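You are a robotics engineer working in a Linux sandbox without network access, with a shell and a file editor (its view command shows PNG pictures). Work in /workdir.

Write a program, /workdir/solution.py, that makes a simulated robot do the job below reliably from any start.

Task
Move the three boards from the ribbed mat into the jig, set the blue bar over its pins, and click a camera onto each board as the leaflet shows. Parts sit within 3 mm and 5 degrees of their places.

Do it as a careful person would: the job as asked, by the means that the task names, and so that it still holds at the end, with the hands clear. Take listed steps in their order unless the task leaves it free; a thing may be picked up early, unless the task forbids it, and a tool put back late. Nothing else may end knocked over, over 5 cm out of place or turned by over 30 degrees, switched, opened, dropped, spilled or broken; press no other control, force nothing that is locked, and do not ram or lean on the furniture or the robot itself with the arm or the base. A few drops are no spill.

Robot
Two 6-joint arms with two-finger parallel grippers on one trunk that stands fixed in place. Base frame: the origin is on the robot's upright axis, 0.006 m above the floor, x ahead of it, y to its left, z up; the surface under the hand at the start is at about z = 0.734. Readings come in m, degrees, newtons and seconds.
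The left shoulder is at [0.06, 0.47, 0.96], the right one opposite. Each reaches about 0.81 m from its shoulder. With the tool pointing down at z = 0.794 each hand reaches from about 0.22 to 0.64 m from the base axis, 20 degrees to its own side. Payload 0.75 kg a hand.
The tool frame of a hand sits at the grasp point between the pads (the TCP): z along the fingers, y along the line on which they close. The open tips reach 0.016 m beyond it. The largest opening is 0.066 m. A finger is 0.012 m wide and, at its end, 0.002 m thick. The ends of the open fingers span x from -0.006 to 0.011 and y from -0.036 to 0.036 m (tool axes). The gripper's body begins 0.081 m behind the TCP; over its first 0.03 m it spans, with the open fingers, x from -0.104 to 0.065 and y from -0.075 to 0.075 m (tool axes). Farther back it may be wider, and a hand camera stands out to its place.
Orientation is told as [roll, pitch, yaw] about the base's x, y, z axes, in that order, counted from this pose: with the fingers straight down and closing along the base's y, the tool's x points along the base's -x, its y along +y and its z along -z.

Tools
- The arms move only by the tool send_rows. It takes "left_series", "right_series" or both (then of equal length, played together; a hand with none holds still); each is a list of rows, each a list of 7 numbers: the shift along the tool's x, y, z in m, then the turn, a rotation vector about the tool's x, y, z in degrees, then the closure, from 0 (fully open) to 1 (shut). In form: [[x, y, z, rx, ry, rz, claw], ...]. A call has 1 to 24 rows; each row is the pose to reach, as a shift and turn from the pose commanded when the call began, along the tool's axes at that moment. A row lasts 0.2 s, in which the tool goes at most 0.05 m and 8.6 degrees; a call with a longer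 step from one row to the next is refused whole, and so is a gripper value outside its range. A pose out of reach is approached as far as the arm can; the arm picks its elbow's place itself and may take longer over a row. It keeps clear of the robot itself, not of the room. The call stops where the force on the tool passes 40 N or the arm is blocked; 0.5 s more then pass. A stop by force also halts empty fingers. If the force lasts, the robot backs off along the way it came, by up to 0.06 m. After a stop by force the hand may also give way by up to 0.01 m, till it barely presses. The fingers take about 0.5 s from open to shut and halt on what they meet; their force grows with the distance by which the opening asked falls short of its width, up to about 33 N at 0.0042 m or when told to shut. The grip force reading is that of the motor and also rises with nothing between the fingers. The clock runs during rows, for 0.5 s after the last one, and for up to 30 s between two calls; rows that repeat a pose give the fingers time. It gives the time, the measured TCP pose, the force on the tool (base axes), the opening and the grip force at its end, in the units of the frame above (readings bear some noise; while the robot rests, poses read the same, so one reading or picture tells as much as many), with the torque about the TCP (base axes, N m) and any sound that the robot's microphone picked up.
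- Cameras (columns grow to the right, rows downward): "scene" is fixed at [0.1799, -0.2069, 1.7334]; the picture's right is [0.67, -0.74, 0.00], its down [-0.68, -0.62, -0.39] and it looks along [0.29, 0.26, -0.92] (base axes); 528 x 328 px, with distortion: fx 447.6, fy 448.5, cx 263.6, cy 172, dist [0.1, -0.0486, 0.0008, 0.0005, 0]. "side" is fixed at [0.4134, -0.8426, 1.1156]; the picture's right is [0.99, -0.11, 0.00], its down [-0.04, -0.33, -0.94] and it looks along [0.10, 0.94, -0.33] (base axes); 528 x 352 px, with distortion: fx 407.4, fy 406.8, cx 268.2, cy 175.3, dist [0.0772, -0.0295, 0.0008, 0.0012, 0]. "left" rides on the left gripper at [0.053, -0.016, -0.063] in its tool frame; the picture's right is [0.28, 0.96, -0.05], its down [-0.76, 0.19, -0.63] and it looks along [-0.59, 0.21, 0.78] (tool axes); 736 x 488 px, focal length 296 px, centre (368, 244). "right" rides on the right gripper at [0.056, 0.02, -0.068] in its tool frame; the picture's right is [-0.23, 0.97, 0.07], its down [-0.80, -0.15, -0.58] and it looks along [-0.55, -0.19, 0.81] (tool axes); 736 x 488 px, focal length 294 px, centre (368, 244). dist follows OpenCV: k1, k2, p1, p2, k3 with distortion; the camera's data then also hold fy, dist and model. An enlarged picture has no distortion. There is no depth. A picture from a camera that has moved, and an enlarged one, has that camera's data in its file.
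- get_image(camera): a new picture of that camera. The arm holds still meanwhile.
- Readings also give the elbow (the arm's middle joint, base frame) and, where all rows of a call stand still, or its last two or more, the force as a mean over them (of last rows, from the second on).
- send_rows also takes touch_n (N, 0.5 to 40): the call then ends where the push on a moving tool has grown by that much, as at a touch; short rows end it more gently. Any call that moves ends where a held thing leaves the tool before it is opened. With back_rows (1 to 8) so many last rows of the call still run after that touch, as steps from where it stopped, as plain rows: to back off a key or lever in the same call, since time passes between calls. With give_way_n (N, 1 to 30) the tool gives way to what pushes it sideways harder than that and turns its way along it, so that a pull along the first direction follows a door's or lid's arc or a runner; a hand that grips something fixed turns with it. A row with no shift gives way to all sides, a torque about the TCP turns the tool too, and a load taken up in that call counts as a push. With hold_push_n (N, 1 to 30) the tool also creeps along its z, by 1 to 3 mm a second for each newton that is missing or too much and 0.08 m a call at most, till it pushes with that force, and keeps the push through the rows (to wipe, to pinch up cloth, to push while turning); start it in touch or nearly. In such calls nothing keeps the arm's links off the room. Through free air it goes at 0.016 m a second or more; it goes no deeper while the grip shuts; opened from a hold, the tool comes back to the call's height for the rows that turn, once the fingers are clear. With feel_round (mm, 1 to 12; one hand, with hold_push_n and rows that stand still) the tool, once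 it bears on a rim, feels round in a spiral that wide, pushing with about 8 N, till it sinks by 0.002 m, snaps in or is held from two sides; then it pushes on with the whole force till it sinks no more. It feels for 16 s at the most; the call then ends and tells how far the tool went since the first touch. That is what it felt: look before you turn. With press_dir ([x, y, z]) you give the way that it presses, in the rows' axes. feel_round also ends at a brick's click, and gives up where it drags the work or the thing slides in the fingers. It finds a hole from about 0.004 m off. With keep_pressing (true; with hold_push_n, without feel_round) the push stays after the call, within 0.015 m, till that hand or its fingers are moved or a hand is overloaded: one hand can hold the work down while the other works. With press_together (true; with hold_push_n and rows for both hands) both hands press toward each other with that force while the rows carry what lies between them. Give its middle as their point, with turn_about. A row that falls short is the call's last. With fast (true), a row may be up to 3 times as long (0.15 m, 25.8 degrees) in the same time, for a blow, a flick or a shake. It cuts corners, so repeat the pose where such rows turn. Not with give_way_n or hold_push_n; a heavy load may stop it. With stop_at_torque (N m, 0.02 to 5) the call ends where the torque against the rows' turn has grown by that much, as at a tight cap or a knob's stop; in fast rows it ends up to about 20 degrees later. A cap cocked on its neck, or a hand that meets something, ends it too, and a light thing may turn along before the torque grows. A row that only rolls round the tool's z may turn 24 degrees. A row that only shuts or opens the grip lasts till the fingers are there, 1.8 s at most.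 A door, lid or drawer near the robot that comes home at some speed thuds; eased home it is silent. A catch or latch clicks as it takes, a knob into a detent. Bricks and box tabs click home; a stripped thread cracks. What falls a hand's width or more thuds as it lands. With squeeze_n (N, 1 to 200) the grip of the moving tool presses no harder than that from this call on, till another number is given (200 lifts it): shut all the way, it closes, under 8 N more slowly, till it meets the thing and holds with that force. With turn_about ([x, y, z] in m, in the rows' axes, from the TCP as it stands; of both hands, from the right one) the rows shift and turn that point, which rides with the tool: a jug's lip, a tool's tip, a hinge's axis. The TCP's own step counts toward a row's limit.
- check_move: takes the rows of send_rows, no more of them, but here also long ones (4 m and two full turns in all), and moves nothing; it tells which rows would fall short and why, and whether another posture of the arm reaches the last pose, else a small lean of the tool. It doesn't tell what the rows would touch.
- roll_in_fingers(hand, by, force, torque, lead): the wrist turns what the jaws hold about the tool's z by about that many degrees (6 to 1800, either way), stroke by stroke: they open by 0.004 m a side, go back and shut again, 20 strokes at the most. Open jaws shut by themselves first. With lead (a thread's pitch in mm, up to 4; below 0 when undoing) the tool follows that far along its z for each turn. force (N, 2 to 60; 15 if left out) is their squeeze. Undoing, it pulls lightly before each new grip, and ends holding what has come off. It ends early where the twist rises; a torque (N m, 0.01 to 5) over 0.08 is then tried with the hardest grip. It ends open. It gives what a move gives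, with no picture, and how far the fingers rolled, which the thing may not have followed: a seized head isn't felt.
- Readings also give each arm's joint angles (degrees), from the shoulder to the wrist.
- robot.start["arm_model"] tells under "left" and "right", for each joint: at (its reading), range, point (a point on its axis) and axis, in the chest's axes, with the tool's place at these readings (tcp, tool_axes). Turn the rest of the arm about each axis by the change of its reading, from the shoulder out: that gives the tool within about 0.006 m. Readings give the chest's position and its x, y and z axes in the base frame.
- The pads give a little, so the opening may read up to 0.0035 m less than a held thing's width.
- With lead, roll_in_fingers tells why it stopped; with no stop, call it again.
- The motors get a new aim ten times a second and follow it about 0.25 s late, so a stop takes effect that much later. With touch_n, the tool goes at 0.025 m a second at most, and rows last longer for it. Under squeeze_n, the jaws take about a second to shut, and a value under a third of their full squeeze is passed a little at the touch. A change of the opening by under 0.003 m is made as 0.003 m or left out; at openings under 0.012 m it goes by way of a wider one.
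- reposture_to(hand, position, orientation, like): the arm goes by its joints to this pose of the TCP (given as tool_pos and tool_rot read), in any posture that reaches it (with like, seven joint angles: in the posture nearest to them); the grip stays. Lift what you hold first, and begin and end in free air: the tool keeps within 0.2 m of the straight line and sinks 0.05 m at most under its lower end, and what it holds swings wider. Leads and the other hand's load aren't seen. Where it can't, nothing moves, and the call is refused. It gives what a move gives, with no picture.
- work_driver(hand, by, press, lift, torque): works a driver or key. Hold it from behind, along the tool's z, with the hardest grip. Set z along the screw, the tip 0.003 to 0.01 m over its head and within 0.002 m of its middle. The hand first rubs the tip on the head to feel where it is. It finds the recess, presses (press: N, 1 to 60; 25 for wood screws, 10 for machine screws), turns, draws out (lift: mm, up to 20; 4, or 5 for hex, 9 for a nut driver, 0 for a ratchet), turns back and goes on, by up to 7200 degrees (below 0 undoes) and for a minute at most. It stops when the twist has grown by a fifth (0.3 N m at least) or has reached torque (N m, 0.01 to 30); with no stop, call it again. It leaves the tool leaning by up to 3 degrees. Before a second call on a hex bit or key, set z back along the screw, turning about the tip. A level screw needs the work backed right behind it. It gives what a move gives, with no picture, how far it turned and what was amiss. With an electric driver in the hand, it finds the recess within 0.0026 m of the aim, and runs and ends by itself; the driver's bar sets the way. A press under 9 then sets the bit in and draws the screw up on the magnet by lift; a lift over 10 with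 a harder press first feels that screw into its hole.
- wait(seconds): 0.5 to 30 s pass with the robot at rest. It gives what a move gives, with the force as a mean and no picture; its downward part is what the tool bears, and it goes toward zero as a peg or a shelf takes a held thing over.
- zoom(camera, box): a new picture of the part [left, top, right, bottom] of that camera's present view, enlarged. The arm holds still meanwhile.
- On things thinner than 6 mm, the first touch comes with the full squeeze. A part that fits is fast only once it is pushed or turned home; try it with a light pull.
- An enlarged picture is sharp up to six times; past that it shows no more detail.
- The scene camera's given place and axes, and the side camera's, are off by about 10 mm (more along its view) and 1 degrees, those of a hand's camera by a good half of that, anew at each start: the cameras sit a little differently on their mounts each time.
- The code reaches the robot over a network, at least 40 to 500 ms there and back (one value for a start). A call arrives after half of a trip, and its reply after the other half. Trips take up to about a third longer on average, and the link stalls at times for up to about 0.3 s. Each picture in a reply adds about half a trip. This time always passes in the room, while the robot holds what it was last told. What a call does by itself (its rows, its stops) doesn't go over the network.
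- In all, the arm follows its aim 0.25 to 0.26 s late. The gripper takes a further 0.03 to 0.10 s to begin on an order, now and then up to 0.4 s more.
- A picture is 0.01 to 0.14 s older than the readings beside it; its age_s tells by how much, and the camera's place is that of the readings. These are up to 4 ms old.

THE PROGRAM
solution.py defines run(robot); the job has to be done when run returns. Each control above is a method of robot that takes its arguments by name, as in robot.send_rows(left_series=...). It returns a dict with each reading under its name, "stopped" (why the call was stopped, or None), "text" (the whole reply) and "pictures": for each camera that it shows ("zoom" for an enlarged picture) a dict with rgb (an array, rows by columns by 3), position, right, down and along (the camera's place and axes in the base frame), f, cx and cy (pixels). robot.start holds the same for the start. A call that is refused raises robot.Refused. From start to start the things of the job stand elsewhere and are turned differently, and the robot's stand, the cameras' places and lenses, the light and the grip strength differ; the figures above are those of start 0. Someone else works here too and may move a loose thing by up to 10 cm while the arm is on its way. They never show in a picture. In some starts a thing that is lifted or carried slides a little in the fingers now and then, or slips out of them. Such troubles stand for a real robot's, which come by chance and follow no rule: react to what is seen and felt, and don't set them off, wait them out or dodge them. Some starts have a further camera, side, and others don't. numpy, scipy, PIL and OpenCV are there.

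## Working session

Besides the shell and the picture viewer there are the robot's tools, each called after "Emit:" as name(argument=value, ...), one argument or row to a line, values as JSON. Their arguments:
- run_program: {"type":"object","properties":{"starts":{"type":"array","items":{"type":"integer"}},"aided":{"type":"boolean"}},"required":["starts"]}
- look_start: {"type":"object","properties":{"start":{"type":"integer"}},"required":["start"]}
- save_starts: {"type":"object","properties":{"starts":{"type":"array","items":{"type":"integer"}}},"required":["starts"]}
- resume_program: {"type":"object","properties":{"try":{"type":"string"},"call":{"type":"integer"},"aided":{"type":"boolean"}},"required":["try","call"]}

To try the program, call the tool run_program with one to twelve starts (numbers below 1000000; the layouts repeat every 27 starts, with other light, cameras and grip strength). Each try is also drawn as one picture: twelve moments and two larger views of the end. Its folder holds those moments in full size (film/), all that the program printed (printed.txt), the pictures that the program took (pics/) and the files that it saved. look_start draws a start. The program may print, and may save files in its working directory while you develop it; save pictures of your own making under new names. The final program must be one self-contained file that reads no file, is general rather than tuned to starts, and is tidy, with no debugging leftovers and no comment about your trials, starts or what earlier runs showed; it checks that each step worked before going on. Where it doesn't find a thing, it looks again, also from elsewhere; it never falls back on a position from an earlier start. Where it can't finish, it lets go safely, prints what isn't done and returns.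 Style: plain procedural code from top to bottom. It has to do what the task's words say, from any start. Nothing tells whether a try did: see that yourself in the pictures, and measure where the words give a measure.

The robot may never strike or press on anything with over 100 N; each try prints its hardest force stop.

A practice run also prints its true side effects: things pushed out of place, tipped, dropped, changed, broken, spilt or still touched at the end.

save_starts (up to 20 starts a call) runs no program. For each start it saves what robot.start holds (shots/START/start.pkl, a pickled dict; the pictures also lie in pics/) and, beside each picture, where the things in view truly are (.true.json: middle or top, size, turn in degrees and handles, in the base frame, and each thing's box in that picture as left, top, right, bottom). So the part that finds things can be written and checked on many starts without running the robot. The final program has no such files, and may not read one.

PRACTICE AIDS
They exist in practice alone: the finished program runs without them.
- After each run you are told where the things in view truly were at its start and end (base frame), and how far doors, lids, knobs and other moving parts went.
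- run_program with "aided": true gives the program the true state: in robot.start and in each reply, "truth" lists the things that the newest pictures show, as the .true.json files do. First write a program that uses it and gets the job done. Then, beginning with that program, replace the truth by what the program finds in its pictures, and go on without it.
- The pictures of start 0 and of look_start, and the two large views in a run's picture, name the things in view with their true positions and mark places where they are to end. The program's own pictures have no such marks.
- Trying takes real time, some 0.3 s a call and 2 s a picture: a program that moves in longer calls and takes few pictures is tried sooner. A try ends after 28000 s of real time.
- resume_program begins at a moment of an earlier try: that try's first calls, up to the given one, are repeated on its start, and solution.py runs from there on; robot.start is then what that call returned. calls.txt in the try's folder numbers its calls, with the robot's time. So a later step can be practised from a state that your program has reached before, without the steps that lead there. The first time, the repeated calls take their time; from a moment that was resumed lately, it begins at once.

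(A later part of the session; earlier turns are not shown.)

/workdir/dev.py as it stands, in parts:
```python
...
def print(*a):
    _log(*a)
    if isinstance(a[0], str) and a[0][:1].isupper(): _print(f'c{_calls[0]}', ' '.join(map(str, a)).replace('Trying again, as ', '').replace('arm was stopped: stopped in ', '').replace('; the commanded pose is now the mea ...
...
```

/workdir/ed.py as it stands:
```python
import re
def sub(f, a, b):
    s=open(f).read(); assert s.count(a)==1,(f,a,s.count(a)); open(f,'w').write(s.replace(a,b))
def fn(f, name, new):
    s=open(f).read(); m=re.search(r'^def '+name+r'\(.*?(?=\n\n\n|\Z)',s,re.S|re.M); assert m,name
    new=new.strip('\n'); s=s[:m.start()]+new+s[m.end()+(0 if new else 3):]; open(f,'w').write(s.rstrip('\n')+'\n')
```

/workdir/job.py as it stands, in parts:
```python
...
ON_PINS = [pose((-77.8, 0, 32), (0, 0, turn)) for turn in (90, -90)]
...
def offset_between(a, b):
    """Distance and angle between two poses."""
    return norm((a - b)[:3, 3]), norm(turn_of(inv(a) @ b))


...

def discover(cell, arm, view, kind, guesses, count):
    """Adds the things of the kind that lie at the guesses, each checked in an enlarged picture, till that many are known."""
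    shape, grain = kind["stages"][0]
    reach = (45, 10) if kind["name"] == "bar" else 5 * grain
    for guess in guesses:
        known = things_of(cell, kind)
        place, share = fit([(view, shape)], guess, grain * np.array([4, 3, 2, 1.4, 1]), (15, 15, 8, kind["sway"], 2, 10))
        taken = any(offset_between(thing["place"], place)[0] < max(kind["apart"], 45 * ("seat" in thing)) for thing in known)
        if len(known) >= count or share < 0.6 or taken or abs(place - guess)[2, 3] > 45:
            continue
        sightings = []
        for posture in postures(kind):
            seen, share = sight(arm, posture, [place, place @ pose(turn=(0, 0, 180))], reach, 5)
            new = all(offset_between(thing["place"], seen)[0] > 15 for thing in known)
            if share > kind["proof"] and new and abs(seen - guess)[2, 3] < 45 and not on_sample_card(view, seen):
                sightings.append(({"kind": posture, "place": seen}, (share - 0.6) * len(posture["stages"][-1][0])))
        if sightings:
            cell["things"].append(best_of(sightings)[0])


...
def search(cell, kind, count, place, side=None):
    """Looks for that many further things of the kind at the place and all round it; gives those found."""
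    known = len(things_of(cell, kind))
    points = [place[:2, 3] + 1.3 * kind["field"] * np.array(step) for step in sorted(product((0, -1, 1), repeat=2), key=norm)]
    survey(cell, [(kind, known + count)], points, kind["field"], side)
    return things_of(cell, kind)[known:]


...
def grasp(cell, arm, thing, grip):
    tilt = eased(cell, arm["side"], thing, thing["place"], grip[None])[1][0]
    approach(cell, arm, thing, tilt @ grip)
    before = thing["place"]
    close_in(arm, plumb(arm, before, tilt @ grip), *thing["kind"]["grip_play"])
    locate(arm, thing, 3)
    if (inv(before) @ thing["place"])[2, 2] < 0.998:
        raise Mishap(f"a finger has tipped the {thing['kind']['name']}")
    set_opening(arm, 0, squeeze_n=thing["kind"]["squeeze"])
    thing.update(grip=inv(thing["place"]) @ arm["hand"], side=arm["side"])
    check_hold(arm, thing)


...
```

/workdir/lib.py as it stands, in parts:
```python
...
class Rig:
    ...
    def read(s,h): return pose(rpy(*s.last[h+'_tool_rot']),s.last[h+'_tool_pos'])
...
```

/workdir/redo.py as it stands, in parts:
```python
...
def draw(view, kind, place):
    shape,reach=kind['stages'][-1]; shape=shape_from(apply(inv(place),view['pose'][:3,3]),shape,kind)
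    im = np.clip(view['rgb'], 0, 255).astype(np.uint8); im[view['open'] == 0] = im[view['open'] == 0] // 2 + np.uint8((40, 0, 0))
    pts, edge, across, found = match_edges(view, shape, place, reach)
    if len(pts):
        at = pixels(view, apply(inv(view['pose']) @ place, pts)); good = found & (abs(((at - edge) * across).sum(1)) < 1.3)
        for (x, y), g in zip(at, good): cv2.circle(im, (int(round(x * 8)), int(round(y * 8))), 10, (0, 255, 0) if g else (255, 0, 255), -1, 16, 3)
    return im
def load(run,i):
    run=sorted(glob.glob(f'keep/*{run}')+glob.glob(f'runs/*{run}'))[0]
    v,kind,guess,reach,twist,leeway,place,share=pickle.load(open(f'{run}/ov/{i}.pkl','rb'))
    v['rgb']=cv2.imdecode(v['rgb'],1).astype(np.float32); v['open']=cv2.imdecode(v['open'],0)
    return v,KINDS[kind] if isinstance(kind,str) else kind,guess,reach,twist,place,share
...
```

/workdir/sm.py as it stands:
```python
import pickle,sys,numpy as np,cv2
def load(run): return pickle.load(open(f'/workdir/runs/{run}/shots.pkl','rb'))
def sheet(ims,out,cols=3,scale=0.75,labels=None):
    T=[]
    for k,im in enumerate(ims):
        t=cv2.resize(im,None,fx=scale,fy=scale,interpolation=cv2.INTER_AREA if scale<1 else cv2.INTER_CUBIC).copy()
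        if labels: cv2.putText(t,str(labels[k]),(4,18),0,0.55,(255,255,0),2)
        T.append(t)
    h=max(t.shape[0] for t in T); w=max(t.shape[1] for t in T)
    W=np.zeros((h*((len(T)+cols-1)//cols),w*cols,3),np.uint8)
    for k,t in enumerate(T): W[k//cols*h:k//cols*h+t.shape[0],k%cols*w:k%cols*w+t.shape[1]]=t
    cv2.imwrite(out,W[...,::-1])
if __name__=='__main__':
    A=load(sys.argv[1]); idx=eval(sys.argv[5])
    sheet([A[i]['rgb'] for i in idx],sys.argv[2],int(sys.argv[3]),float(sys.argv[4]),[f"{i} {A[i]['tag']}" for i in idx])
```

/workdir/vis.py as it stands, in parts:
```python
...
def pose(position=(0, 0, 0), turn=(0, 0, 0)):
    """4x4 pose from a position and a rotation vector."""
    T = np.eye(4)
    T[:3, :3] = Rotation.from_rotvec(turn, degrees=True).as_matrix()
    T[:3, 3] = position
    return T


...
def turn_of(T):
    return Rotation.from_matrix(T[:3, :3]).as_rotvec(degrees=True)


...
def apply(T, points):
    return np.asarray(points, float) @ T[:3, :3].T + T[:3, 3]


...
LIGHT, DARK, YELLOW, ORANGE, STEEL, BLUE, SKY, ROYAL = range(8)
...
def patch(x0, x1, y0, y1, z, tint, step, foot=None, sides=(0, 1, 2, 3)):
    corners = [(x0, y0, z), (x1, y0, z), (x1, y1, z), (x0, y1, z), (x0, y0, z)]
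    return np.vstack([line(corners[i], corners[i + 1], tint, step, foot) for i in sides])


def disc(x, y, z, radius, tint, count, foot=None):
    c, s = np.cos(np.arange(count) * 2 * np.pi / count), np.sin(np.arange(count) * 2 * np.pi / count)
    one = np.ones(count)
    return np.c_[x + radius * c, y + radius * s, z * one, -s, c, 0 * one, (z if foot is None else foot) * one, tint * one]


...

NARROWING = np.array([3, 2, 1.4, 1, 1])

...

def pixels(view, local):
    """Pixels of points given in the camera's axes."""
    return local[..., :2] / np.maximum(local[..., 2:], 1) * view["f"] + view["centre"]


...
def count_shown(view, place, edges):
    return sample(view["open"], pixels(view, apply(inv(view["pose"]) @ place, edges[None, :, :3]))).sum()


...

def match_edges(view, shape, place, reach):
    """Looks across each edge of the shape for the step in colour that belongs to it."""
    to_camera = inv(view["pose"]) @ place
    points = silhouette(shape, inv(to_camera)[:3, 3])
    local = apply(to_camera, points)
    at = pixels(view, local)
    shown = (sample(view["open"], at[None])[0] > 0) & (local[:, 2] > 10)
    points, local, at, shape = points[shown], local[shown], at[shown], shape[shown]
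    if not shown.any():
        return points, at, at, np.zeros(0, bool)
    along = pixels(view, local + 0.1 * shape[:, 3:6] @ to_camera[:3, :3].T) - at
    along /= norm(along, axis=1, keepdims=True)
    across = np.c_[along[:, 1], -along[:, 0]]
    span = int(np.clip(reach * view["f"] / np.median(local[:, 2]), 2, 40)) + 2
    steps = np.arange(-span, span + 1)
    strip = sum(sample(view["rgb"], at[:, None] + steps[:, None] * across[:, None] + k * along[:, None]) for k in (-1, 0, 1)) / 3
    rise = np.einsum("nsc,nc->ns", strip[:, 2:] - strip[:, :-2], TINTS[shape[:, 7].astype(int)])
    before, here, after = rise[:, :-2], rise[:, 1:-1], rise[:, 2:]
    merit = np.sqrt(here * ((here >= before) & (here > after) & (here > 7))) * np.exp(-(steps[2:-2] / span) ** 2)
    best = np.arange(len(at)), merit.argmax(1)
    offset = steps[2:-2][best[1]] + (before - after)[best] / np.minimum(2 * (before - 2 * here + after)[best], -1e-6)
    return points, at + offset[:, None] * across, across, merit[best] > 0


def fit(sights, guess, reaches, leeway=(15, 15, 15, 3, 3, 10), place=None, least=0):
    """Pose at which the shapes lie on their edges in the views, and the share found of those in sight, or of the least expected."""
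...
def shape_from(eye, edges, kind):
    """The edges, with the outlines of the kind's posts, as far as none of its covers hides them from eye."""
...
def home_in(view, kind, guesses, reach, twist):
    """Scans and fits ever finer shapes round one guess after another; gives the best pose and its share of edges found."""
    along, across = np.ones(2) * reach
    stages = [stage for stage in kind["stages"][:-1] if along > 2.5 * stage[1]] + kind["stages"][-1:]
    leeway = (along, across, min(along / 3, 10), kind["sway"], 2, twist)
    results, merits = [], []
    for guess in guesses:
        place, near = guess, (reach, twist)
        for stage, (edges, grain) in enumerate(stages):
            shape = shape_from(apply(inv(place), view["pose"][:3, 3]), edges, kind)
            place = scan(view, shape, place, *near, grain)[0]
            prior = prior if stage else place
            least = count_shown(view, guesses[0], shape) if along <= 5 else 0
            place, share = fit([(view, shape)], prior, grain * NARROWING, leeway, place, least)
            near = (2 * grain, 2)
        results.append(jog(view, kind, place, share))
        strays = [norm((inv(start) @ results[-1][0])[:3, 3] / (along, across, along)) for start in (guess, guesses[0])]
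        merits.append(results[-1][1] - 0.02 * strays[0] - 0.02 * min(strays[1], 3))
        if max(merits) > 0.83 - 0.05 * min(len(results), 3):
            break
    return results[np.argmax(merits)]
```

View /workdir/v/a.png

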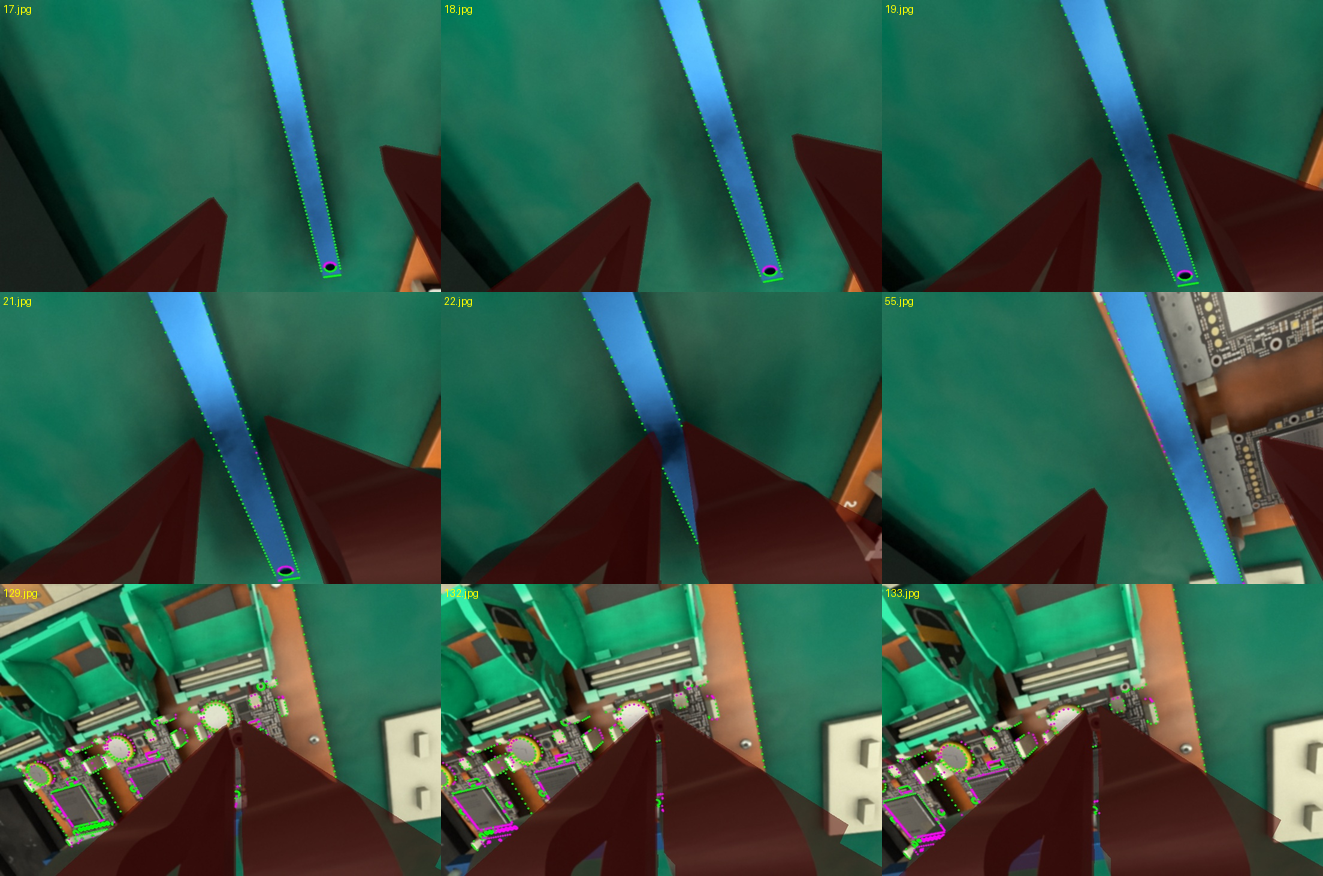

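```bash
cd /workdir && sed -n '/^def line/,/^def bar_face/p' vis.py | head -44; cat > t.py <<'E'
from redo import *
import re
cases=[]
for d in sorted(glob.glob('keep/0[356]*')):
    if not glob.glob(d+'/ov/*.pkl') or not glob.glob(d+'/log.txt'): continue
    L=open(d+'/log.txt').read().split('\n'); ks=[i for i,l in enumerate(L) if l.startswith('check bar')]
    if not ks: continue
    k=ks[-1]
    if abs(np.array(re.findall(r'-?\d+\.\d*',L[k]),float)).max()>4: continue
    ids=[int(re.search(r'#(\d+)',l)[1]) for l in L[:k] if re.search(r'#\d+ c\d+ (bar|jig) ',l)][-4:]
    try:
        for name,(b,j) in (('held',ids[:2]),('free',ids[2:])):
            v,kind,guess,reach,twist,place,share=load(d[5:],b); jig=load(d[5:],j)[5]
            seat=min((jig@s for s in ON_PINS),key=lambda s:offset_between(s,place)[1])
            if offset_between(seat,place)[1]<6: cases.append((d[5:],name,v,place,seat))
    except Exception as e: print(d,e)
pickle.dump(cases,open('barcases.pkl','wb')); print(len(cases))
ims=[]
for d,name,v,place,seat in cases:
    if d in('061_start11','052_start29','058_start16'):
        u=pixels(v,apply(inv(v['pose'])@place,np.array([[-60.,0,0],[60,0,0]]))); u=u[np.argmin(norm(u-(368,244),axis=1))].astype(int)
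        x,y=np.clip(u-(90,60),0,(736-180,488-200)); ims.append(cv2.resize(np.uint8(np.clip(v['rgb'][y:y+200,x:x+180]*1.3,0,255)),None,fx=2,fy=2))
sheet(ims,'v/a.png',3,1,list(range(len(ims))))
E
python t.py
```

```text
def line(start, end, tint, step, foot=None):
    start, end = np.array(start, float), np.array(end, float)
    count = max(1, int(norm(end - start) / step))
    points = start + (end - start) * np.arange(1, count + 1)[:, None] / (count + 1)
    feet = points[:, 2] if foot is None else np.full(count, foot)
    return np.c_[points, np.tile((end - start) / norm(end - start), (count, 1)), feet, np.full(count, tint)]


def patch(x0, x1, y0, y1, z, tint, step, foot=None, sides=(0, 1, 2, 3)):
    corners = [(x0, y0, z), (x1, y0, z), (x1, y1, z), (x0, y1, z), (x0, y0, z)]
    return np.vstack([line(corners[i], corners[i + 1], tint, step, foot) for i in sides])


def disc(x, y, z, radius, tint, count, foot=None):
    c, s = np.cos(np.arange(count) * 2 * np.pi / count), np.sin(np.arange(count) * 2 * np.pi / count)
    one = np.ones(count)
    return np.c_[x + radius * c, y + radius * s, z * one, -s, c, 0 * one, (z if foot is None else foot) * one, tint * one]


def print_frame(x0, x1, y0, y1, step, sides=(0, 1, 2, 3)):
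    w = 0.24
    return np.vstack([patch(x0 - w, x1 + w, y0 - w, y1 + w, 0, LIGHT, step, sides=sides),
                      patch(x0 + w, x1 - w, y0 + w, y1 - w, 0, DARK, step, sides=sides)])


def moved(shape, place):
    points = apply(place, shape[:, :3])
    return np.c_[points, shape[:, 3:6] @ place[:3, :3].T, shape[:, 6] + points[:, 2] - shape[:, 2], shape[:, 7]]


def chamfered(face, crest, back):
    return (face, 0), (face, 16.2), (crest, 20.5), (back, 20.5), (back, 0)


def outline(corners, eye, tint, step):
    """The edges that bound a convex body as seen from eye."""
    shadow = (corners - eye)[:, :2] / (eye[2] - corners[:, 2:])
    ring = corners[cv2.convexHull(np.float32(shadow), returnPoints=False)[:, 0]]
    return np.vstack([line(a, b, tint, step) for a, b in zip(ring, np.roll(ring, -1, axis=0))])


def bar_face(half):
65
```

View /workdir/v/a.png

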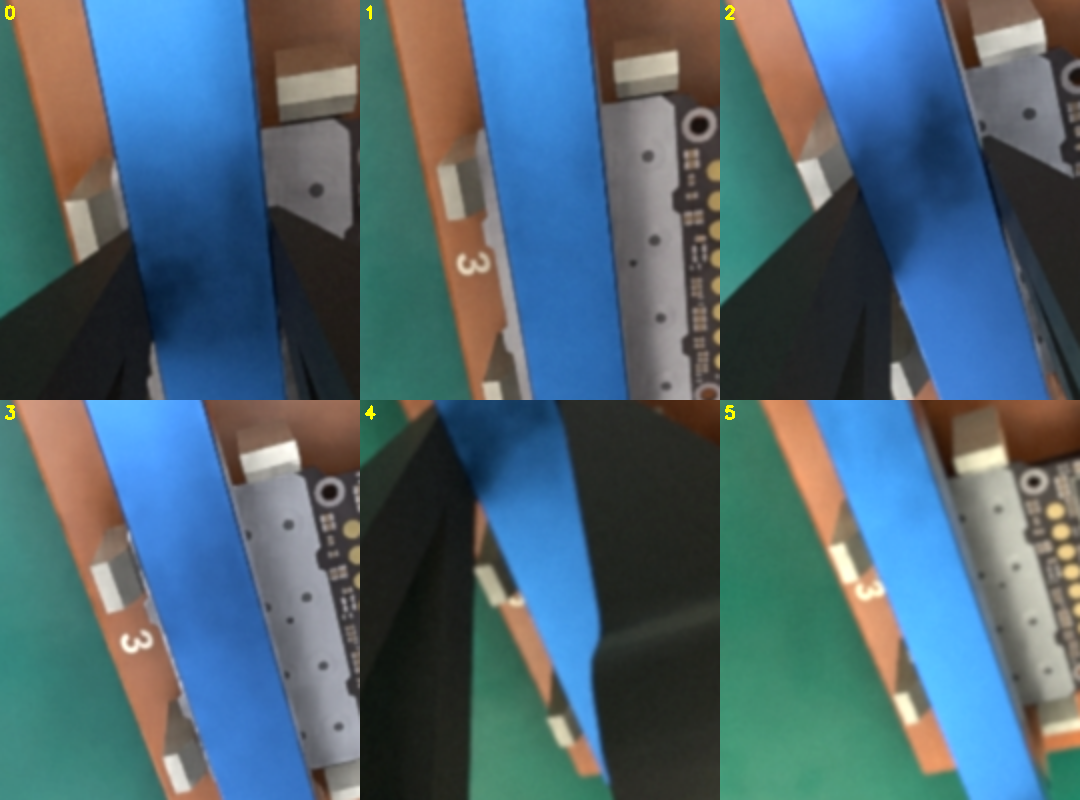

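```bash
cd /workdir && cat > t.py <<'E'
from redo import *
import vis
cases=pickle.load(open('barcases.pkl','rb'))
def shape(half,tint=ROYAL,hole=4.72,end=151.8,ht=DARK):
    return np.vstack([patch(-148,148,-half,half,0,tint,3,sides=(0,2)),patch(-end,end,-half,half,0,tint,1,sides=(1,3)),disc(-142,0,0,hole,ht,28),disc(142,0,0,hole,ht,28)])
def test(sh,show=False):
    R={'held':[],'free':[]}
    for d,name,v,place,seat in cases:
        p,q=fit([(v,sh)],place,.6*NARROWING,(5,1.2,1.7,.05,2,2) if name=='held' else (16,16,5,.05,2,4))
        s=np.sign((inv(seat)@v['pose'])[0,2]); F=pose(turn=(0,0,90-90*s))  # +x = looking direction
        o=inv(seat@F)@p@F; n=count_shown(v,p,sh[abs(sh[:,4])>.7])
        e=apply(o,(142,0,0))-(142,0,0)
        if n>=6: R[name].append([*e,turn_of(o)[1],turn_of(o)[2],q])
        if show and name=='held': print(d,n,e,turn_of(o),(inv(seat@F)@v['pose'])[:3,3],round(q,2))
    np.set_printoptions(precision=2)
    return ' '.join(f'{k} {np.median(r,0)} sd{np.std(r,0)[:4]}' for k,r in R.items())
print(test(shape(7.7),True))
for half in (7.85,8): print(half,test(shape(half)))
for t in (BLUE,SKY): print('tint',t,test(shape(7.7,t)))
E
python t.py | tr -s ' '
```

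```text
031_start10 29 [-1.8 0.6 2.7] [-0.6 -0.8 0. ] [49.2 12.6 74.8] 0.81
031_start13 29 [-0.8 -0.1 2.3] [-0.6 -0.8 -0. ] [38.1 11.6 80.5] 0.75
031_start14 29 [-1.3 0.3 2.3] [-0.5 -0.7 -0. ] [30.4 18. 88.3] 0.83
031_start26 29 [-0.9 0.3 1.9] [-0.6 -0.9 0.1] [39.8 14.6 82.4] 0.87
032_start13 29 [-1.5 0.4 2.8] [-1.3 -0.9 0.1] [37.4 13.4 79.9] 0.82
032_start14 29 [-1.1 0.4 2.2] [-0. -0.4 -0. ] [29.8 18. 89.4] 0.84
032_start26 29 [-0.7 0.4 1.7] [-0.8 -1. 0.1] [38.5 13.8 83.6] 0.87
035_start12 29 [-2.2 -0.2 4. ] [-0.3 -1.4 0.2] [48.8 9.7 87.2] 0.69
035_start13 29 [-0.2 -0.6 2.1] [-0.5 -0.4 -0.1] [40.1 12.1 82.6] 0.76
035_start15 15 [-0.1 0.5 2.1] [ 1.4 -0.7 -0.1] [ 43. -22.4 91.5] 0.63
035_start24 29 [-2.1 0.4 3.3] [-0.4 -1.7 0.2] [44.5 8.9 89.3] 0.77
035_start6 29 [-0.9 -0.8 1.9] [ 0.7 -0.4 0. ] [28.6 12.4 87.1] 0.75
039_start0 27 [-2.1 0.4 3.1] [-0.3 -1.4 0.1] [44.2 15.6 80.3] 0.78
039_start1 29 [-0.2 -0.5 2.5] [-0.8 -0.7 -0. ] [50.1 11.1 72.6] 0.79
039_start15 5 [-0.6 0.5 1.8] [ 0.8 -0.7 0. ] [ 41. -20.5 91.5] 0.68
039_start5 28 [-0.3 0. 1.5] [-1. -0.9 0.1] [46.2 16.4 87.3] 0.85
039_start7 29 [-0.9 -0.6 1.8] [-0.8 -0.4 0. ] [24. 13.9 75.3] 0.8
052_start29 29 [-4.4 0.4 5.3] [-1.8 -2.8 0.3] [39.3 10.6 74.3] 0.71
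052_start30 0 [-0.7 -0.4 2.1] [-1.4 -0.9 0.2] [44.1 24.8 85.6] 0.77
052_start35 29 [-0.7 -0.5 2.3] [-1.4 -0.7 -0.2] [40.4 11.9 83.4] 0.75
052_start40 29 [-1.2 -0.7 2.2] [-0.1 -0.6 0. ] [39.2 13. 86.2] 0.83
052_start42 29 [-1.7 0. 2.9] [ 1.7 -1.2 -0.1] [37.1 -8. 76.4] 0.54
052_start51 29 [-1.9 -0.1 3.4] [-0.9 -1.4 0.1] [34.9 10.6 87.9] 0.81
058_start16 29 [-1.5 -0.3 3. ] [-0.8 -1. 0.2] [31. 11.3 70. ] 0.78
058_start17 29 [-0.7 0.4 2. ] [-0.9 -1. 0.3] [41.2 13.2 81. ] 0.83
058_start18 29 [-0.9 0. 2.5] [-1.1 -0.5 0.1] [49.1 14.8 83.7] 0.8
058_start22 29 [ 0. -0.7 12.1] [-1. -2.6 -0.1] [44.1 6.2 90.2] 0.79
058_start30 0 [-0.3 -0.7 5. ] [-1.4 -1.2 0. ] [43.7 23.9 88.6] 0.78
058_start40 29 [-1. -0.5 3.2] [ 1.9 -0.5 0.1] [34. 9.7 83.4] 0.81
058_start9 29 [-0.5 0.3 1.9] [-1.1 -0.8 0. ] [28.8 12.7 82.7] 0.81
061_start11 0 [-8.7 -0.1 3.4] [-1.7 -1. 0.1] [-1.7 24.1 82.8] 0.92
062_start11 0 [-1.8 -0. 1.4] [-0.5 -0.1 -0.1] [31.8 22.7 83.5] 0.93
held [-0.88 0.02 2.34 -0.82 0.03 0.8 ] sd[0.89 0.43 1.97 0.59] free [-0.48 -0.12 1.98 -1.17 0.07 0.88] sd[0.64 0.47 0.7 0.23]
7.85 held [ 0.3 -0.16 1.48 -0.9 0.05 0.8 ] sd[0.78 0.45 1.93 0.53] free [ 0.97 -0.37 0.49 -1.51 0.12 0.88] sd[0.68 0.56 0.75 0.21]
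8 held [ 1.18 -0.22 0.97 -0.83 0.07 0.77] sd[0.87 0.46 1.8 0.42] free [ 2.48 -0.56 -1.15 -1.78 0.15 0.87] sd[1. 0.69 1.09 0.32]
tint 5 held [-2.64 0.26 3.71 -0.8 0.06 0.83] sd[0.58 0.39 1.89 0.53] free [-2.48 0.2 4.1 -0.33 0. 0.91] sd[0.63 0.45 0.63 0.34]
tint 6 held [-0.96 -0.01 2.42 -0.89 0.06 0.81] sd[0.81 0.43 1.96 0.55] free [-0.14 -0.17 1.59 -1.06 0.06 0.88] sd[0.61 0.5 0.68 0.19]
```

```bash
cd /workdir && cat > t.py <<'E'
from redo import *
ims=[]
for i in (17,18,19,21):
    v,kind,guess,reach,twist,place,share=load('062_start11',i)
    u=pixels(v,apply(inv(v['pose'])@place,np.array([-142.,0,0]))).astype(int)
    x,y=np.clip(u-(40,45),0,(736-80,488-80)); print((inv(place)@v['pose'])[:3,3], place[:3,3],turn_of(place))
    ims.append(cv2.resize(np.uint8(np.clip(v['rgb'][y:y+80,x:x+80]*1.5,0,255)),None,fx=4,fy=4)); ims.append(cv2.resize(draw(v,kind,place)[y:y+80,x:x+80],None,fx=4,fy=4))
sheet(ims,'v/a.png',4,1,list(range(len(ims))))
for i in (22,23,25,27,29,31,33,39,41,49):
    v,kind,guess,reach,twist,place,share=load('062_start11',i); e=kind['stages'][-1][0]; print(i,(inv(guess[0])@v['pose'])[:3,3],(inv(place)@v['pose'])[:3,3],count_shown(v,place,e[abs(e[:,4])>.7]))
E
python t.py
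```

```text
[ -0.4 -22.3 163.5] [346.6  41.8 770.1] [-0.1  0.5 99.1]
[ -6.6 -17.8 123.8] [350.5  40.4 767.5] [-0.2  0.7 98.6]
[ -7.6 -20.1  99.2] [352.6  41.4 767.1] [-0.1  0.6 98.5]
[ -8.3 -19.3  78.6] [354.   41.6 766.5] [-0.1  0.5 98.5]
22 [ -8.4 -21.9  78.8] [ -9.3 -21.4  79.4] 0
23 [ -8.  -21.9  79.4] [ -7.8 -21.8  80.6] 0
25 [ -7.2 -21.9  80.6] [ -8.1 -21.8  80.8] 0
27 [ -7.5 -21.9  80.8] [ -8.4 -21.8  80.8] 0
29 [ -7.8 -21.9  80.8] [ -3.7 -21.8  80.8] 0
31 [ -7.9 -21.9  80.8] [ -2.5 -21.9  80.9] 0
33 [ -7.9 -21.9  80.9] [ -8.5 -21.7  80.1] 0
39 [ -8.8 -21.9  80.6] [ -9.7 -21.8  80.8] 0
41 [ -9.2 -21.9  80.8] [ -9.9 -21.9  81. ] 0
49 [ -9.2 -21.9  80.3] [ -9.8 -21.9  80.3] 0
```

View /workdir/v/a.png

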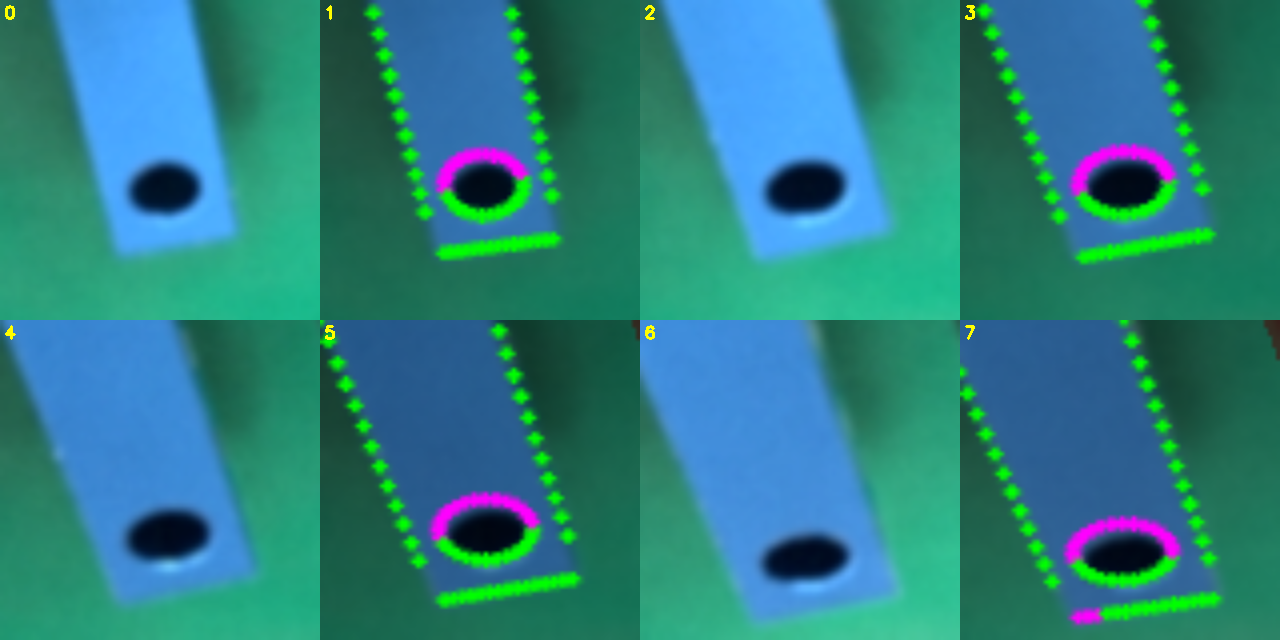

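```bash
cd /workdir && cat > t.py <<'E'
from redo import *
import vis
cases=pickle.load(open('barcases.pkl','rb'))
def shape(half,tint=ROYAL,hole=4.72,end=151.8,ht=DARK):
    return np.vstack([patch(-148,148,-half,half,0,tint,3,sides=(0,2)),patch(-end,end,-half,half,0,tint,1,sides=(1,3)),disc(-142,0,0,hole,ht,28),disc(142,0,0,hole,ht,28)])
def lin(v,g): return dict(v,rgb=np.float32(150*(v['rgb']/120)**g/g))
def test(sh,g):
    R={'held':[],'free':[]}
    for d,name,v,place,seat in cases:
        if d=='058_start22' and name=='held': continue
        v=lin(v,g)
        p,q=fit([(v,sh)],place,.6*NARROWING,(5,1.2,1.7,.05,2,2) if name=='held' else (16,16,5,.05,2,4))
        s=np.sign((inv(seat)@v['pose'])[0,2]); F=pose(turn=(0,0,90-90*s))  # +x = looking direction
        o=inv(seat@F)@p@F; n=count_shown(v,p,sh[abs(sh[:,4])>.7])
        e=apply(o,(142,0,0))-(142,0,0)
        if n>=6: R[name].append([*e,turn_of(o)[1],q])
    np.set_printoptions(precision=2); out=[]
    for i in (17,21):
        v,kind,guess,reach,twist,place,share=load('062_start11',i); p=place
        for _ in range(3): p,q=fit([(lin(v,g),sh)],p,.6*NARROWING,(16,16,5,.05,2,4))
        out+=[apply(inv(place)@p,(-142,0,0))[0]+142,q]
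    return ' '.join(f'{k} {np.median(r,0)} sd{np.std(r,0)[:4]}' for k,r in R.items())+f' s11 {np.array(out)}'
for g in (1,1.6,2.2,3):
  for half in (7.7,7.5): print(g,half,test(shape(half),g))
E
python t.py | tr -s ' '
```

```text
1 7.7 held [-0.96 0.03 2.31 -0.8 0.8 ] sd[0.89 0.42 0.8 0.51] free [-0.46 -0.12 1.98 -1.17 0.89] sd[0.66 0.47 0.72 0.25] s11 [0.77 0.91 0.17 0.84]
1 7.5 held [-3.51 0.36 4.45 -1.19 0.77] sd[1.05 0.43 0.92 0.59] free [-2.07 0.21 3.63 -0.7 0.88] sd[1.12 0.44 1.05 0.44] s11 [4.54 0.89 3.73 0.83]
1.6 7.7 held [-0.55 0.01 2.09 -0.81 0.82] sd[0.72 0.44 0.61 0.42] free [ 0.24 -0.19 1.19 -1.09 0.9 ] sd[0.51 0.52 0.5 0.13] s11 [-3.69 0.94 -2.36 0.86]
1.6 7.5 held [-2.83 0.22 3.84 -0.96 0.8 ] sd[0.86 0.41 0.74 0.54] free [-1.77 0.16 3.39 -0.69 0.9 ] sd[0.59 0.43 0.59 0.32] s11 [0.37 0.93 1.38 0.87]
2.2 7.7 held [-0.34 -0.01 1.82 -0.82 0.83] sd[0.75 0.45 0.61 0.4 ] free [ 0.77 -0.3 0.44 -1.03 0.89] sd[0.6 0.57 0.49 0.15] s11 [-7.36 1. -5.78 0.91]
2.2 7.5 held [-2.41 0.15 3.43 -0.89 0.83] sd[0.8 0.43 0.63 0.5 ] free [-1.39 0.03 2.82 -0.7 0.9 ] sd[0.45 0.44 0.4 0.23] s11 [-3.57 0.98 -0.73 0.88]
3 7.7 held [-0.06 -0.05 1.42 -0.79 0.82] sd[0.87 0.47 0.69 0.4 ] free [ 1.29 -0.39 -0.27 -0.99 0.87] sd[0.84 0.63 0.67 0.27] s11 [-9.54 1. -7.28 0.93]
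3 7.5 held [-2.18 0.12 3.11 -0.89 0.83] sd[0.87 0.45 0.66 0.49] free [-0.8 0.05 2.15 -0.64 0.88] sd[0.49 0.47 0.38 0.15] s11 [-6.11 1. -3.81 0.92]
```

```bash
cd /workdir; python - <<'E'
from ed import *
sub('vis.py','''    rise = np.einsum("nsc,nc->ns"''','''    level = strip.mean((1, 2), keepdims=True) + 10
    strip = level / GAMMA * (strip / level) ** GAMMA
    rise = np.einsum("nsc,nc->ns"''')
sub('vis.py','NARROWING =','GAMMA = 2.2\nNARROWING =')
E
cat > t.py <<'E'
from redo import *
import vis,re,collections
R=collections.defaultdict(list)
for d in sorted(glob.glob('keep/058*')+glob.glob('keep/052*')+glob.glob('keep/062*')):
    phase=''
    for l in open(d+'/log.txt'):
        if l.startswith('== state') and l.split()[3] in('board','bar','camera'): phase=l.split()[3]
        m=re.search(r'#(\d+) c\d+ (\w+) (on_seat|hover|grasp) r',l)
        if not m: continue
        v,kind,guess,reach,twist,place,share=load(d[5:],int(m[1]))
        if share<.35: continue
        e,grain=kind['stages'][-1]; sh=shape_from(apply(inv(place),v['pose'][:3,3]),e,kind); r=[]
        for g in (1,2.2):
            vis.GAMMA=g; r.append(fit([(v,sh)],place,grain*NARROWING,(reach,reach,reach/3,kind['sway'],2,twist)))
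        o=inv(r[0][0])@r[1][0]; R[m[2],phase,m[3]].append([r[0][1],r[1][1],*o[:3,3]])
        if '062' in d and r[0][1]<.5: print(m[1],r[0][1],r[1][1])
np.set_printoptions(precision=2)
for k,r in sorted(R.items()): r=np.array(r); print(k,len(r),'mean',r.mean(0),'min',r[:,:2].min(0),'sd',r[:,2:].std(0))
E
python t.py | tr -s ' '
```

```text
134 0.39657631954350925 0.39
143 0.4220430107526882 0.41801075268817206
('bar', 'bar', 'grasp') 26 mean [ 0.87 0.9 -0.33 0.01 -0.35] min [0.64 0.66] sd [1.83 0.18 0.31]
('bar', 'bar', 'on_seat') 17 mean [ 0.85 0.87 -0.38 0.01 -1.15] min [0.72 0.75] sd [1.38 0.24 0.83]
('bar12', 'bar', 'grasp') 1 mean [ 0.92 0.94 0. -0.15 -0.12] min [0.92 0.94] sd [0. 0. 0.]
('board', 'board', 'grasp') 105 mean [ 0.92 0.92 0. 0. -0.02] min [0.8 0.78] sd [0.01 0.01 0.04]
('board', 'board', 'on_seat') 57 mean [ 0.89 0.88 -0. 0. -0.08] min [0.4 0.39] sd [0.02 0.01 0.11]
('board', 'camera', 'on_seat') 6 mean [ 0.74 0.72 -0.04 0.01 -0.23] min [0.65 0.64] sd [0.04 0.02 0.12]
('camera', 'board', 'on_seat') 1 mean [ 1. 0.93 0.01 0. -0.09] min [1. 0.93] sd [0. 0. 0.]
('camera', 'camera', 'grasp') 63 mean [ 0.94 0.88 0.07 -0.03 0.2 ] min [0.81 0.64] sd [0.07 0.04 0.2 ]
('camera', 'camera', 'on_seat') 51 mean [ 0.96 0.94 -0. -0. -0.12] min [0.49 0.48] sd [0.04 0.02 0.13]
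('jig', 'bar', 'hover') 49 mean [ 0.74 0.72 0.04 -0.01 -0.05] min [0.63 0.61] sd [0.06 0.04 0.12]
('jig', 'bar', 'on_seat') 17 mean [ 0.79 0.78 0.07 -0.01 0. ] min [0.73 0.71] sd [0.03 0.04 0.17]
('jig', 'board', 'hover') 118 mean [ 0.68 0.64 0.04 0.03 -0.08] min [0.57 0.46] sd [0.05 0.1 0.08]
('jig', 'board', 'on_seat') 58 mean [ 0.71 0.66 0.02 0.03 -0.17] min [0.56 0.44] sd [0.04 0.09 0.12]
('jig', 'camera', 'hover') 69 mean [ 0.63 0.62 -0.02 0. -0.08] min [0.4 0.39] sd [0.06 0.07 0.1 ]
('jig', 'camera', 'on_seat') 57 mean [ 0.69 0.67 -0.02 0.01 -0.11] min [0.42 0.41] sd [0.07 0.06 0.11]
```

```bash
cd /workdir && python - <<'E'
from ed import *
sub('vis.py','''    level = strip.mean((1, 2), keepdims=True) + 10
    strip = level / GAMMA * (strip / level) ** GAMMA
''','')
sub('vis.py','GAMMA = 2.2\nNARROWING =','NARROWING =')
sub('vis.py','''    along, across = np.ones(2) * reach
''','''    along, across = np.ones(2) * reach
    view = in_linear_light(view) if kind["name"] == "bar" else view
''')
sub('vis.py','''def pixels(view, local):''','''def in_linear_light(view):
    """Undoes the camera's gamma, by which blur makes a bright, narrow thing look wider and thus nearer."""
    return {**view, "rgb": 80 * (view["rgb"] / 120) ** 2.2}


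def pixels(view, local):''')
E
cat > t.py <<'E'
from redo import *
import vis,re,collections
R=collections.defaultdict(list)
for d in sorted(glob.glob('keep/058*')+glob.glob('keep/052*')+glob.glob('keep/06[12]*'))[int(sys.argv[1])::2]:
    for l in open(d+'/log.txt'):
        m=re.search(r'#(\d+) c\d+ (bar\w*) (\w+) r',l)
        if not m or '058_start19' in d: continue
        v,kind,guess,reach,twist,place,share=load(d[5:],int(m[1]))
        if m[3]=='discover': reach=(45,10)
        if m[3]=='check_hold': reach=(5,1.2)
        p,q=home_in(v,kind,guess,reach,twist); o=inv(place)@p
        R[m[2],m[3]].append([share,q])
        if m[3]=='discover': print(f'{d[6:].replace("start","")}:{m[1]}{m[2][3:]and"s"} {share:.2f}>{q:.2f}',end='; ')
        elif q<share-.08: print('\nWORSE',d,m[1],m[3],share,q,o[:3,3])
np.set_printoptions(precision=2); print()
for k,r in sorted(R.items()): r=np.array(r); print(k,len(r),'mean',r.mean(0),'min',r[:,:2].min(0))
E
(python t.py 0 > /tmp/r0.txt 2>&1 &  python t.py 1 > /tmp/r1.txt 2>&1; wait); cat /tmp/r0.txt /tmp/r1.txt
```

```text
52_29:3 0.98>0.96; 
WORSE keep/052_start29 95 check_hold 0.8076923076923077 0.7241379310344828 [0.7 0.4 1.3]
52_31:5 0.87>0.87; 52_40:5 1.00>1.00; 
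WORSE keep/052_start40 81 approach 0.96875 0.84375 [-0.6 -0.4 -0.1]

WORSE keep/052_start40 83 grasp 0.9453125 0.84375 [-0.5 -0.5  0.1]
52_51:4 0.76>0.93; 58_11:5 0.74>1.00; 58_11:86 0.44>0.44; 58_11:87 0.47>0.53; 58_11:88 0.47>0.53; 58_11:89 0.50>0.56; 58_11:90 0.49>0.53; 58_11:91 0.47>0.53; 58_11:92 0.51>0.57; 58_11:93 0.48>0.57; 58_11:94 0.48>0.53; 58_11:95 0.51>0.52; 58_11:96 0.51>0.56; 58_11:97 0.48>0.53; 58_11:98 0.47>0.53; 58_11:99 0.48>0.51; 58_11:100 0.47>0.53; 58_11:101 0.50>0.54; 58_17:7 1.00>0.96; 58_17:95 1.00>0.99; 58_30:4 0.92>1.00; 58_40:5 1.00>1.00; 61_11:1 0.75>0.37; 61_11:2s 0.69>0.97; 61_11:3s 0.23>0.18; 61_11:4 0.35>0.41; 61_11:5s 0.68>0.96; 61_11:6s 0.24>0.18; 61_11:12 0.75>0.42; 61_11:13s 0.63>0.94; 61_11:14s 0.28>0.20; 61_11:15 0.35>0.41; 61_11:16s 0.62>0.95; 61_11:17s 0.26>0.18; 61_11:18 0.09>0.41; 61_11:19s 0.65>0.82; 61_11:20s 0.07>0.19; 
WORSE keep/061_start11 22 approach 0.9696969696969697 0.8888888888888888 [ 0.2 -0.4 -1.6]

WORSE keep/061_start11 23 approach 0.9540816326530612 0.7193877551020408 [-0.1 -0.2 -0.5]

WORSE keep/061_start11 24 approach 0.9489795918367347 0.8010204081632653 [-0.  -0.2 -0.1]
61_11:56 0.43>0.45; 61_11:57s 0.67>0.88; 61_11:58s 0.32>0.49; 
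WORSE keep/061_start11 59 approach 0.8609625668449198 0.7659574468085106 [ 0.1 -0.2 -1. ]

WORSE keep/061_start11 60 approach 0.8724489795918368 0.7309644670050761 [ 0.5 -0.5 -1.6]

('bar', 'approach') 46 mean [0.9  0.93] min [0.01 0.  ]
('bar', 'check_hold') 66 mean [0.87 0.9 ] min [0.66 0.72]
('bar', 'discover') 31 mean [0.6  0.63] min [0.09 0.37]
('bar', 'grasp') 11 mean [0.9  0.92] min [0.72 0.74]
('bar', 'on_seat') 8 mean [0.8  0.82] min [0.34 0.43]
('bar12', 'approach') 12 mean [0.78 0.7 ] min [0.51 0.51]
('bar12', 'check_hold') 5 mean [0.81 0.81] min [0.73 0.79]
('bar12', 'discover') 6 mean [0.65 0.92] min [0.62 0.82]
('bar12', 'grasp') 3 mean [0.73 0.71] min [0.52 0.55]
('bar16', 'discover') 6 mean [0.23 0.24] min [0.07 0.18]
52_30:4 0.89>0.99; 52_35:6 1.00>0.97; 52_42:5 1.00>0.98; 
WORSE keep/052_start42 88 check_hold 0.9380530973451328 0.8468468468468469 [0.7 0.  0.1]
52_42:112 0.50>0.67; 52_42:113 0.86>0.90; 52_42:122 0.45>0.71; 52_42:123 0.82>0.93; 
WORSE keep/052_start42 134 check_hold 0.8771929824561403 0.7678571428571429 [ 0.4  0.  -0. ]

WORSE keep/052_start42 136 check_hold 0.8303571428571429 0.7105263157894737 [0.4 0.  0.1]
52_53:5 0.98>1.00; 58_16:7 1.00>1.00; 58_18:5 0.98>1.00; 58_22:5 1.00>1.00; 58_31:5 0.86>0.86; 58_9:5 0.99>1.00; 
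WORSE keep/058_start9 96 approach 0.9618320610687023 0.7769230769230769 [ 0.5 -0.  -0.6]

WORSE keep/058_start9 97 approach 0.9461538461538461 0.6692307692307692 [ 1.2  0.6 -3.9]

WORSE keep/058_start9 98 grasp 0.921875 0.765625 [ 2.8  0.6 -4.1]

WORSE keep/058_start9 99 check_hold 0.8083333333333333 0.5666666666666667 [ 0.   0.1 -1. ]
62_11:1 0.41>0.00; 62_11:2s 0.97>0.97; 62_11:3s 0.24>0.18; 
WORSE keep/062_start11 5 approach 0.9696969696969697 0.8442211055276382 [ 0.3 -0.5 -1.6]

WORSE keep/062_start11 6 approach 0.9438775510204082 0.8578680203045685 [ 0.2 -0.3 -0.8]

WORSE keep/062_start11 7 approach 0.9438775510204082 0.7857142857142857 [-0.1 -0.1 -0.2]

WORSE keep/062_start11 8 grasp 0.9329896907216495 0.8402061855670103 [-0.1 -0.2 -0.2]

WORSE keep/062_start11 9 check_hold 0.8521739130434782 0.7068965517241379 [-0.1 -0.2 -0.3]
62_11:57 0.88>0.86; 62_11:58s 0.46>0.49; 62_11:59s 0.46>0.49; 
('bar', 'approach') 60 mean [0.93 0.95] min [0.66 0.67]
('bar', 'check_hold') 123 mean [0.8  0.85] min [0.41 0.57]
('bar', 'discover') 15 mean [0.84 0.86] min [0.41 0.  ]
('bar', 'grasp') 15 mean [0.88 0.92] min [0.63 0.67]
('bar', 'on_seat') 11 mean [0.83 0.87] min [0.71 0.77]
('bar12', 'approach') 4 mean [0.96 0.86] min [0.94 0.79]
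('bar12', 'check_hold') 2 mean [0.79 0.76] min [0.74 0.71]
('bar12', 'discover') 2 mean [0.71 0.73] min [0.46 0.49]
('bar12', 'grasp') 1 mean [0.93 0.84] min [0.93 0.84]
('bar16', 'discover') 2 mean [0.35 0.34] min [0.24 0.18]
```

```bash
cd /workdir && python - <<'E'
from ed import *
sub('vis.py','''    view = in_linear_light(view) if kind["name"] == "bar" else view
''','')
sub('vis.py','''def in_linear_light(view):
    """Undoes the camera's gamma, by which blur makes a bright, narrow thing look wider and thus nearer."""
    return {**view, "rgb": 80 * (view["rgb"] / 120) ** 2.2}


''','')
sub('vis.py','''def match_edges(''','''def in_linear_light(strips):
    """Undoes the camera's gamma, by which blur makes the bright, narrow bar look wider and thus nearer."""
    level = strips.mean((1, 2), keepdims=True) + 10
    return level / 2.2 * (strips / level) ** 2.2


def match_edges(''')
sub('vis.py','''    rise = np.einsum("nsc,nc->ns"''','''    if shape[0, 7] == ROYAL:
        strip = in_linear_light(strip)
    rise = np.einsum("nsc,nc->ns"''')
E
sed -i "s/if m\[3\]=='discover': print(f/if m[3]=='discover' and abs(q-share)>.1: print(f/; s/share,q,o\[:3,3\])/round(share,2),round(q,2),o[:3,3],end='')/" t.py; (python t.py 0 > /tmp/r0.txt 2>&1 &  python t.py 1 > /tmp/r1.txt 2>&1; wait); cat /tmp/r0.txt /tmp/r1.txt
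```

```text
WORSE keep/052_start40 81 approach 0.97 0.84 [-0.7 -0.4 -0.1]
WORSE keep/052_start40 83 grasp 0.95 0.84 [-0.6 -0.5  0.1]52_51:4 0.76>0.91; 58_11:5 0.74>1.00; 
WORSE keep/058_start11 80 approach 0.81 0.72 [ 8.3  0.8 -3.9]61_11:1 0.75>0.61; 61_11:2s 0.69>0.96; 61_11:5s 0.68>0.97; 
WORSE keep/061_start11 12 discover 0.75 0.65 [-53.8  15.8  78.1]61_11:13s 0.63>0.94; 
WORSE keep/061_start11 14 discover 0.28 0.19 [-11.2  -5.3 -26.3]
WORSE keep/061_start11 15 discover 0.35 0.26 [ 13.5   5.  -21.4]61_11:16s 0.62>0.94; 
WORSE keep/061_start11 17 discover 0.26 0.18 [ 18.5   6.5 -21. ]61_11:18 0.09>0.50; 61_11:19s 0.65>0.89; 61_11:20s 0.07>0.19; 
WORSE keep/061_start11 22 approach 0.97 0.86 [ 0.3 -0.4 -1.6]
WORSE keep/061_start11 23 approach 0.95 0.87 [ 0.1 -0.3 -0.8]
WORSE keep/061_start11 24 approach 0.95 0.87 [ 0.  -0.2 -0.1]61_11:57s 0.67>0.89; 
WORSE keep/061_start11 59 approach 0.86 0.77 [ 1.1 -0.3 -1.1]
WORSE keep/061_start11 60 approach 0.87 0.74 [ 0.5 -0.5 -1.7]
WORSE keep/061_start11 61 approach 0.79 0.67 [ 0.2 -0.2 -0.2]
WORSE keep/061_start11 63 grasp 0.75 0.63 [-0.  -0.2 -0.1]
('bar', 'approach') 46 mean [0.9  0.93] min [0.01 0.01]
('bar', 'check_hold') 66 mean [0.87 0.91] min [0.66 0.74]
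('bar', 'discover') 31 mean [0.6  0.63] min [0.09 0.26]
('bar', 'grasp') 11 mean [0.9  0.92] min [0.72 0.75]
('bar', 'on_seat') 8 mean [0.8  0.81] min [0.34 0.35]
('bar12', 'approach') 12 mean [0.78 0.71] min [0.51 0.51]
('bar12', 'check_hold') 5 mean [0.81 0.83] min [0.73 0.75]
('bar12', 'discover') 6 mean [0.65 0.93] min [0.62 0.89]
('bar12', 'grasp') 3 mean [0.73 0.68] min [0.52 0.52]
('bar16', 'discover') 6 mean [0.23 0.21] min [0.07 0.18]
52_30:4 0.89>0.99; 
WORSE keep/052_start42 88 check_hold 0.94 0.83 [0.6 0.  0. ]52_42:112 0.50>0.70; 52_42:122 0.45>0.72; 52_42:123 0.82>0.93; 
WORSE keep/052_start42 132 check_hold 0.94 0.85 [ 1.3 -0.  -0.2]
WORSE keep/052_start42 134 check_hold 0.88 0.77 [ 0.3  0.  -0.1]
WORSE keep/052_start42 136 check_hold 0.83 0.69 [0.3 0.  0. ]
WORSE keep/058_start9 97 approach 0.95 0.85 [ 0.2 -0.2 -0. ]62_11:1 0.41>0.05; 
WORSE keep/062_start11 5 approach 0.97 0.88 [ 0.3 -0.4 -1.5]
('bar', 'approach') 60 mean [0.93 0.96] min [0.66 0.73]
('bar', 'check_hold') 123 mean [0.8  0.85] min [0.41 0.59]
('bar', 'discover') 15 mean [0.84 0.86] min [0.41 0.05]
('bar', 'grasp') 15 mean [0.88 0.92] min [0.63 0.67]
('bar', 'on_seat') 11 mean [0.83 0.87] min [0.71 0.75]
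('bar12', 'approach') 4 mean [0.96 0.92] min [0.94 0.88]
('bar12', 'check_hold') 2 mean [0.79 0.85] min [0.74 0.83]
('bar12', 'discover') 2 mean [0.71 0.75] min [0.46 0.54]
('bar12', 'grasp') 1 mean [0.93 0.96] min [0.93 0.96]
('bar16', 'discover') 2 mean [0.35 0.35] min [0.24 0.2 ]
```

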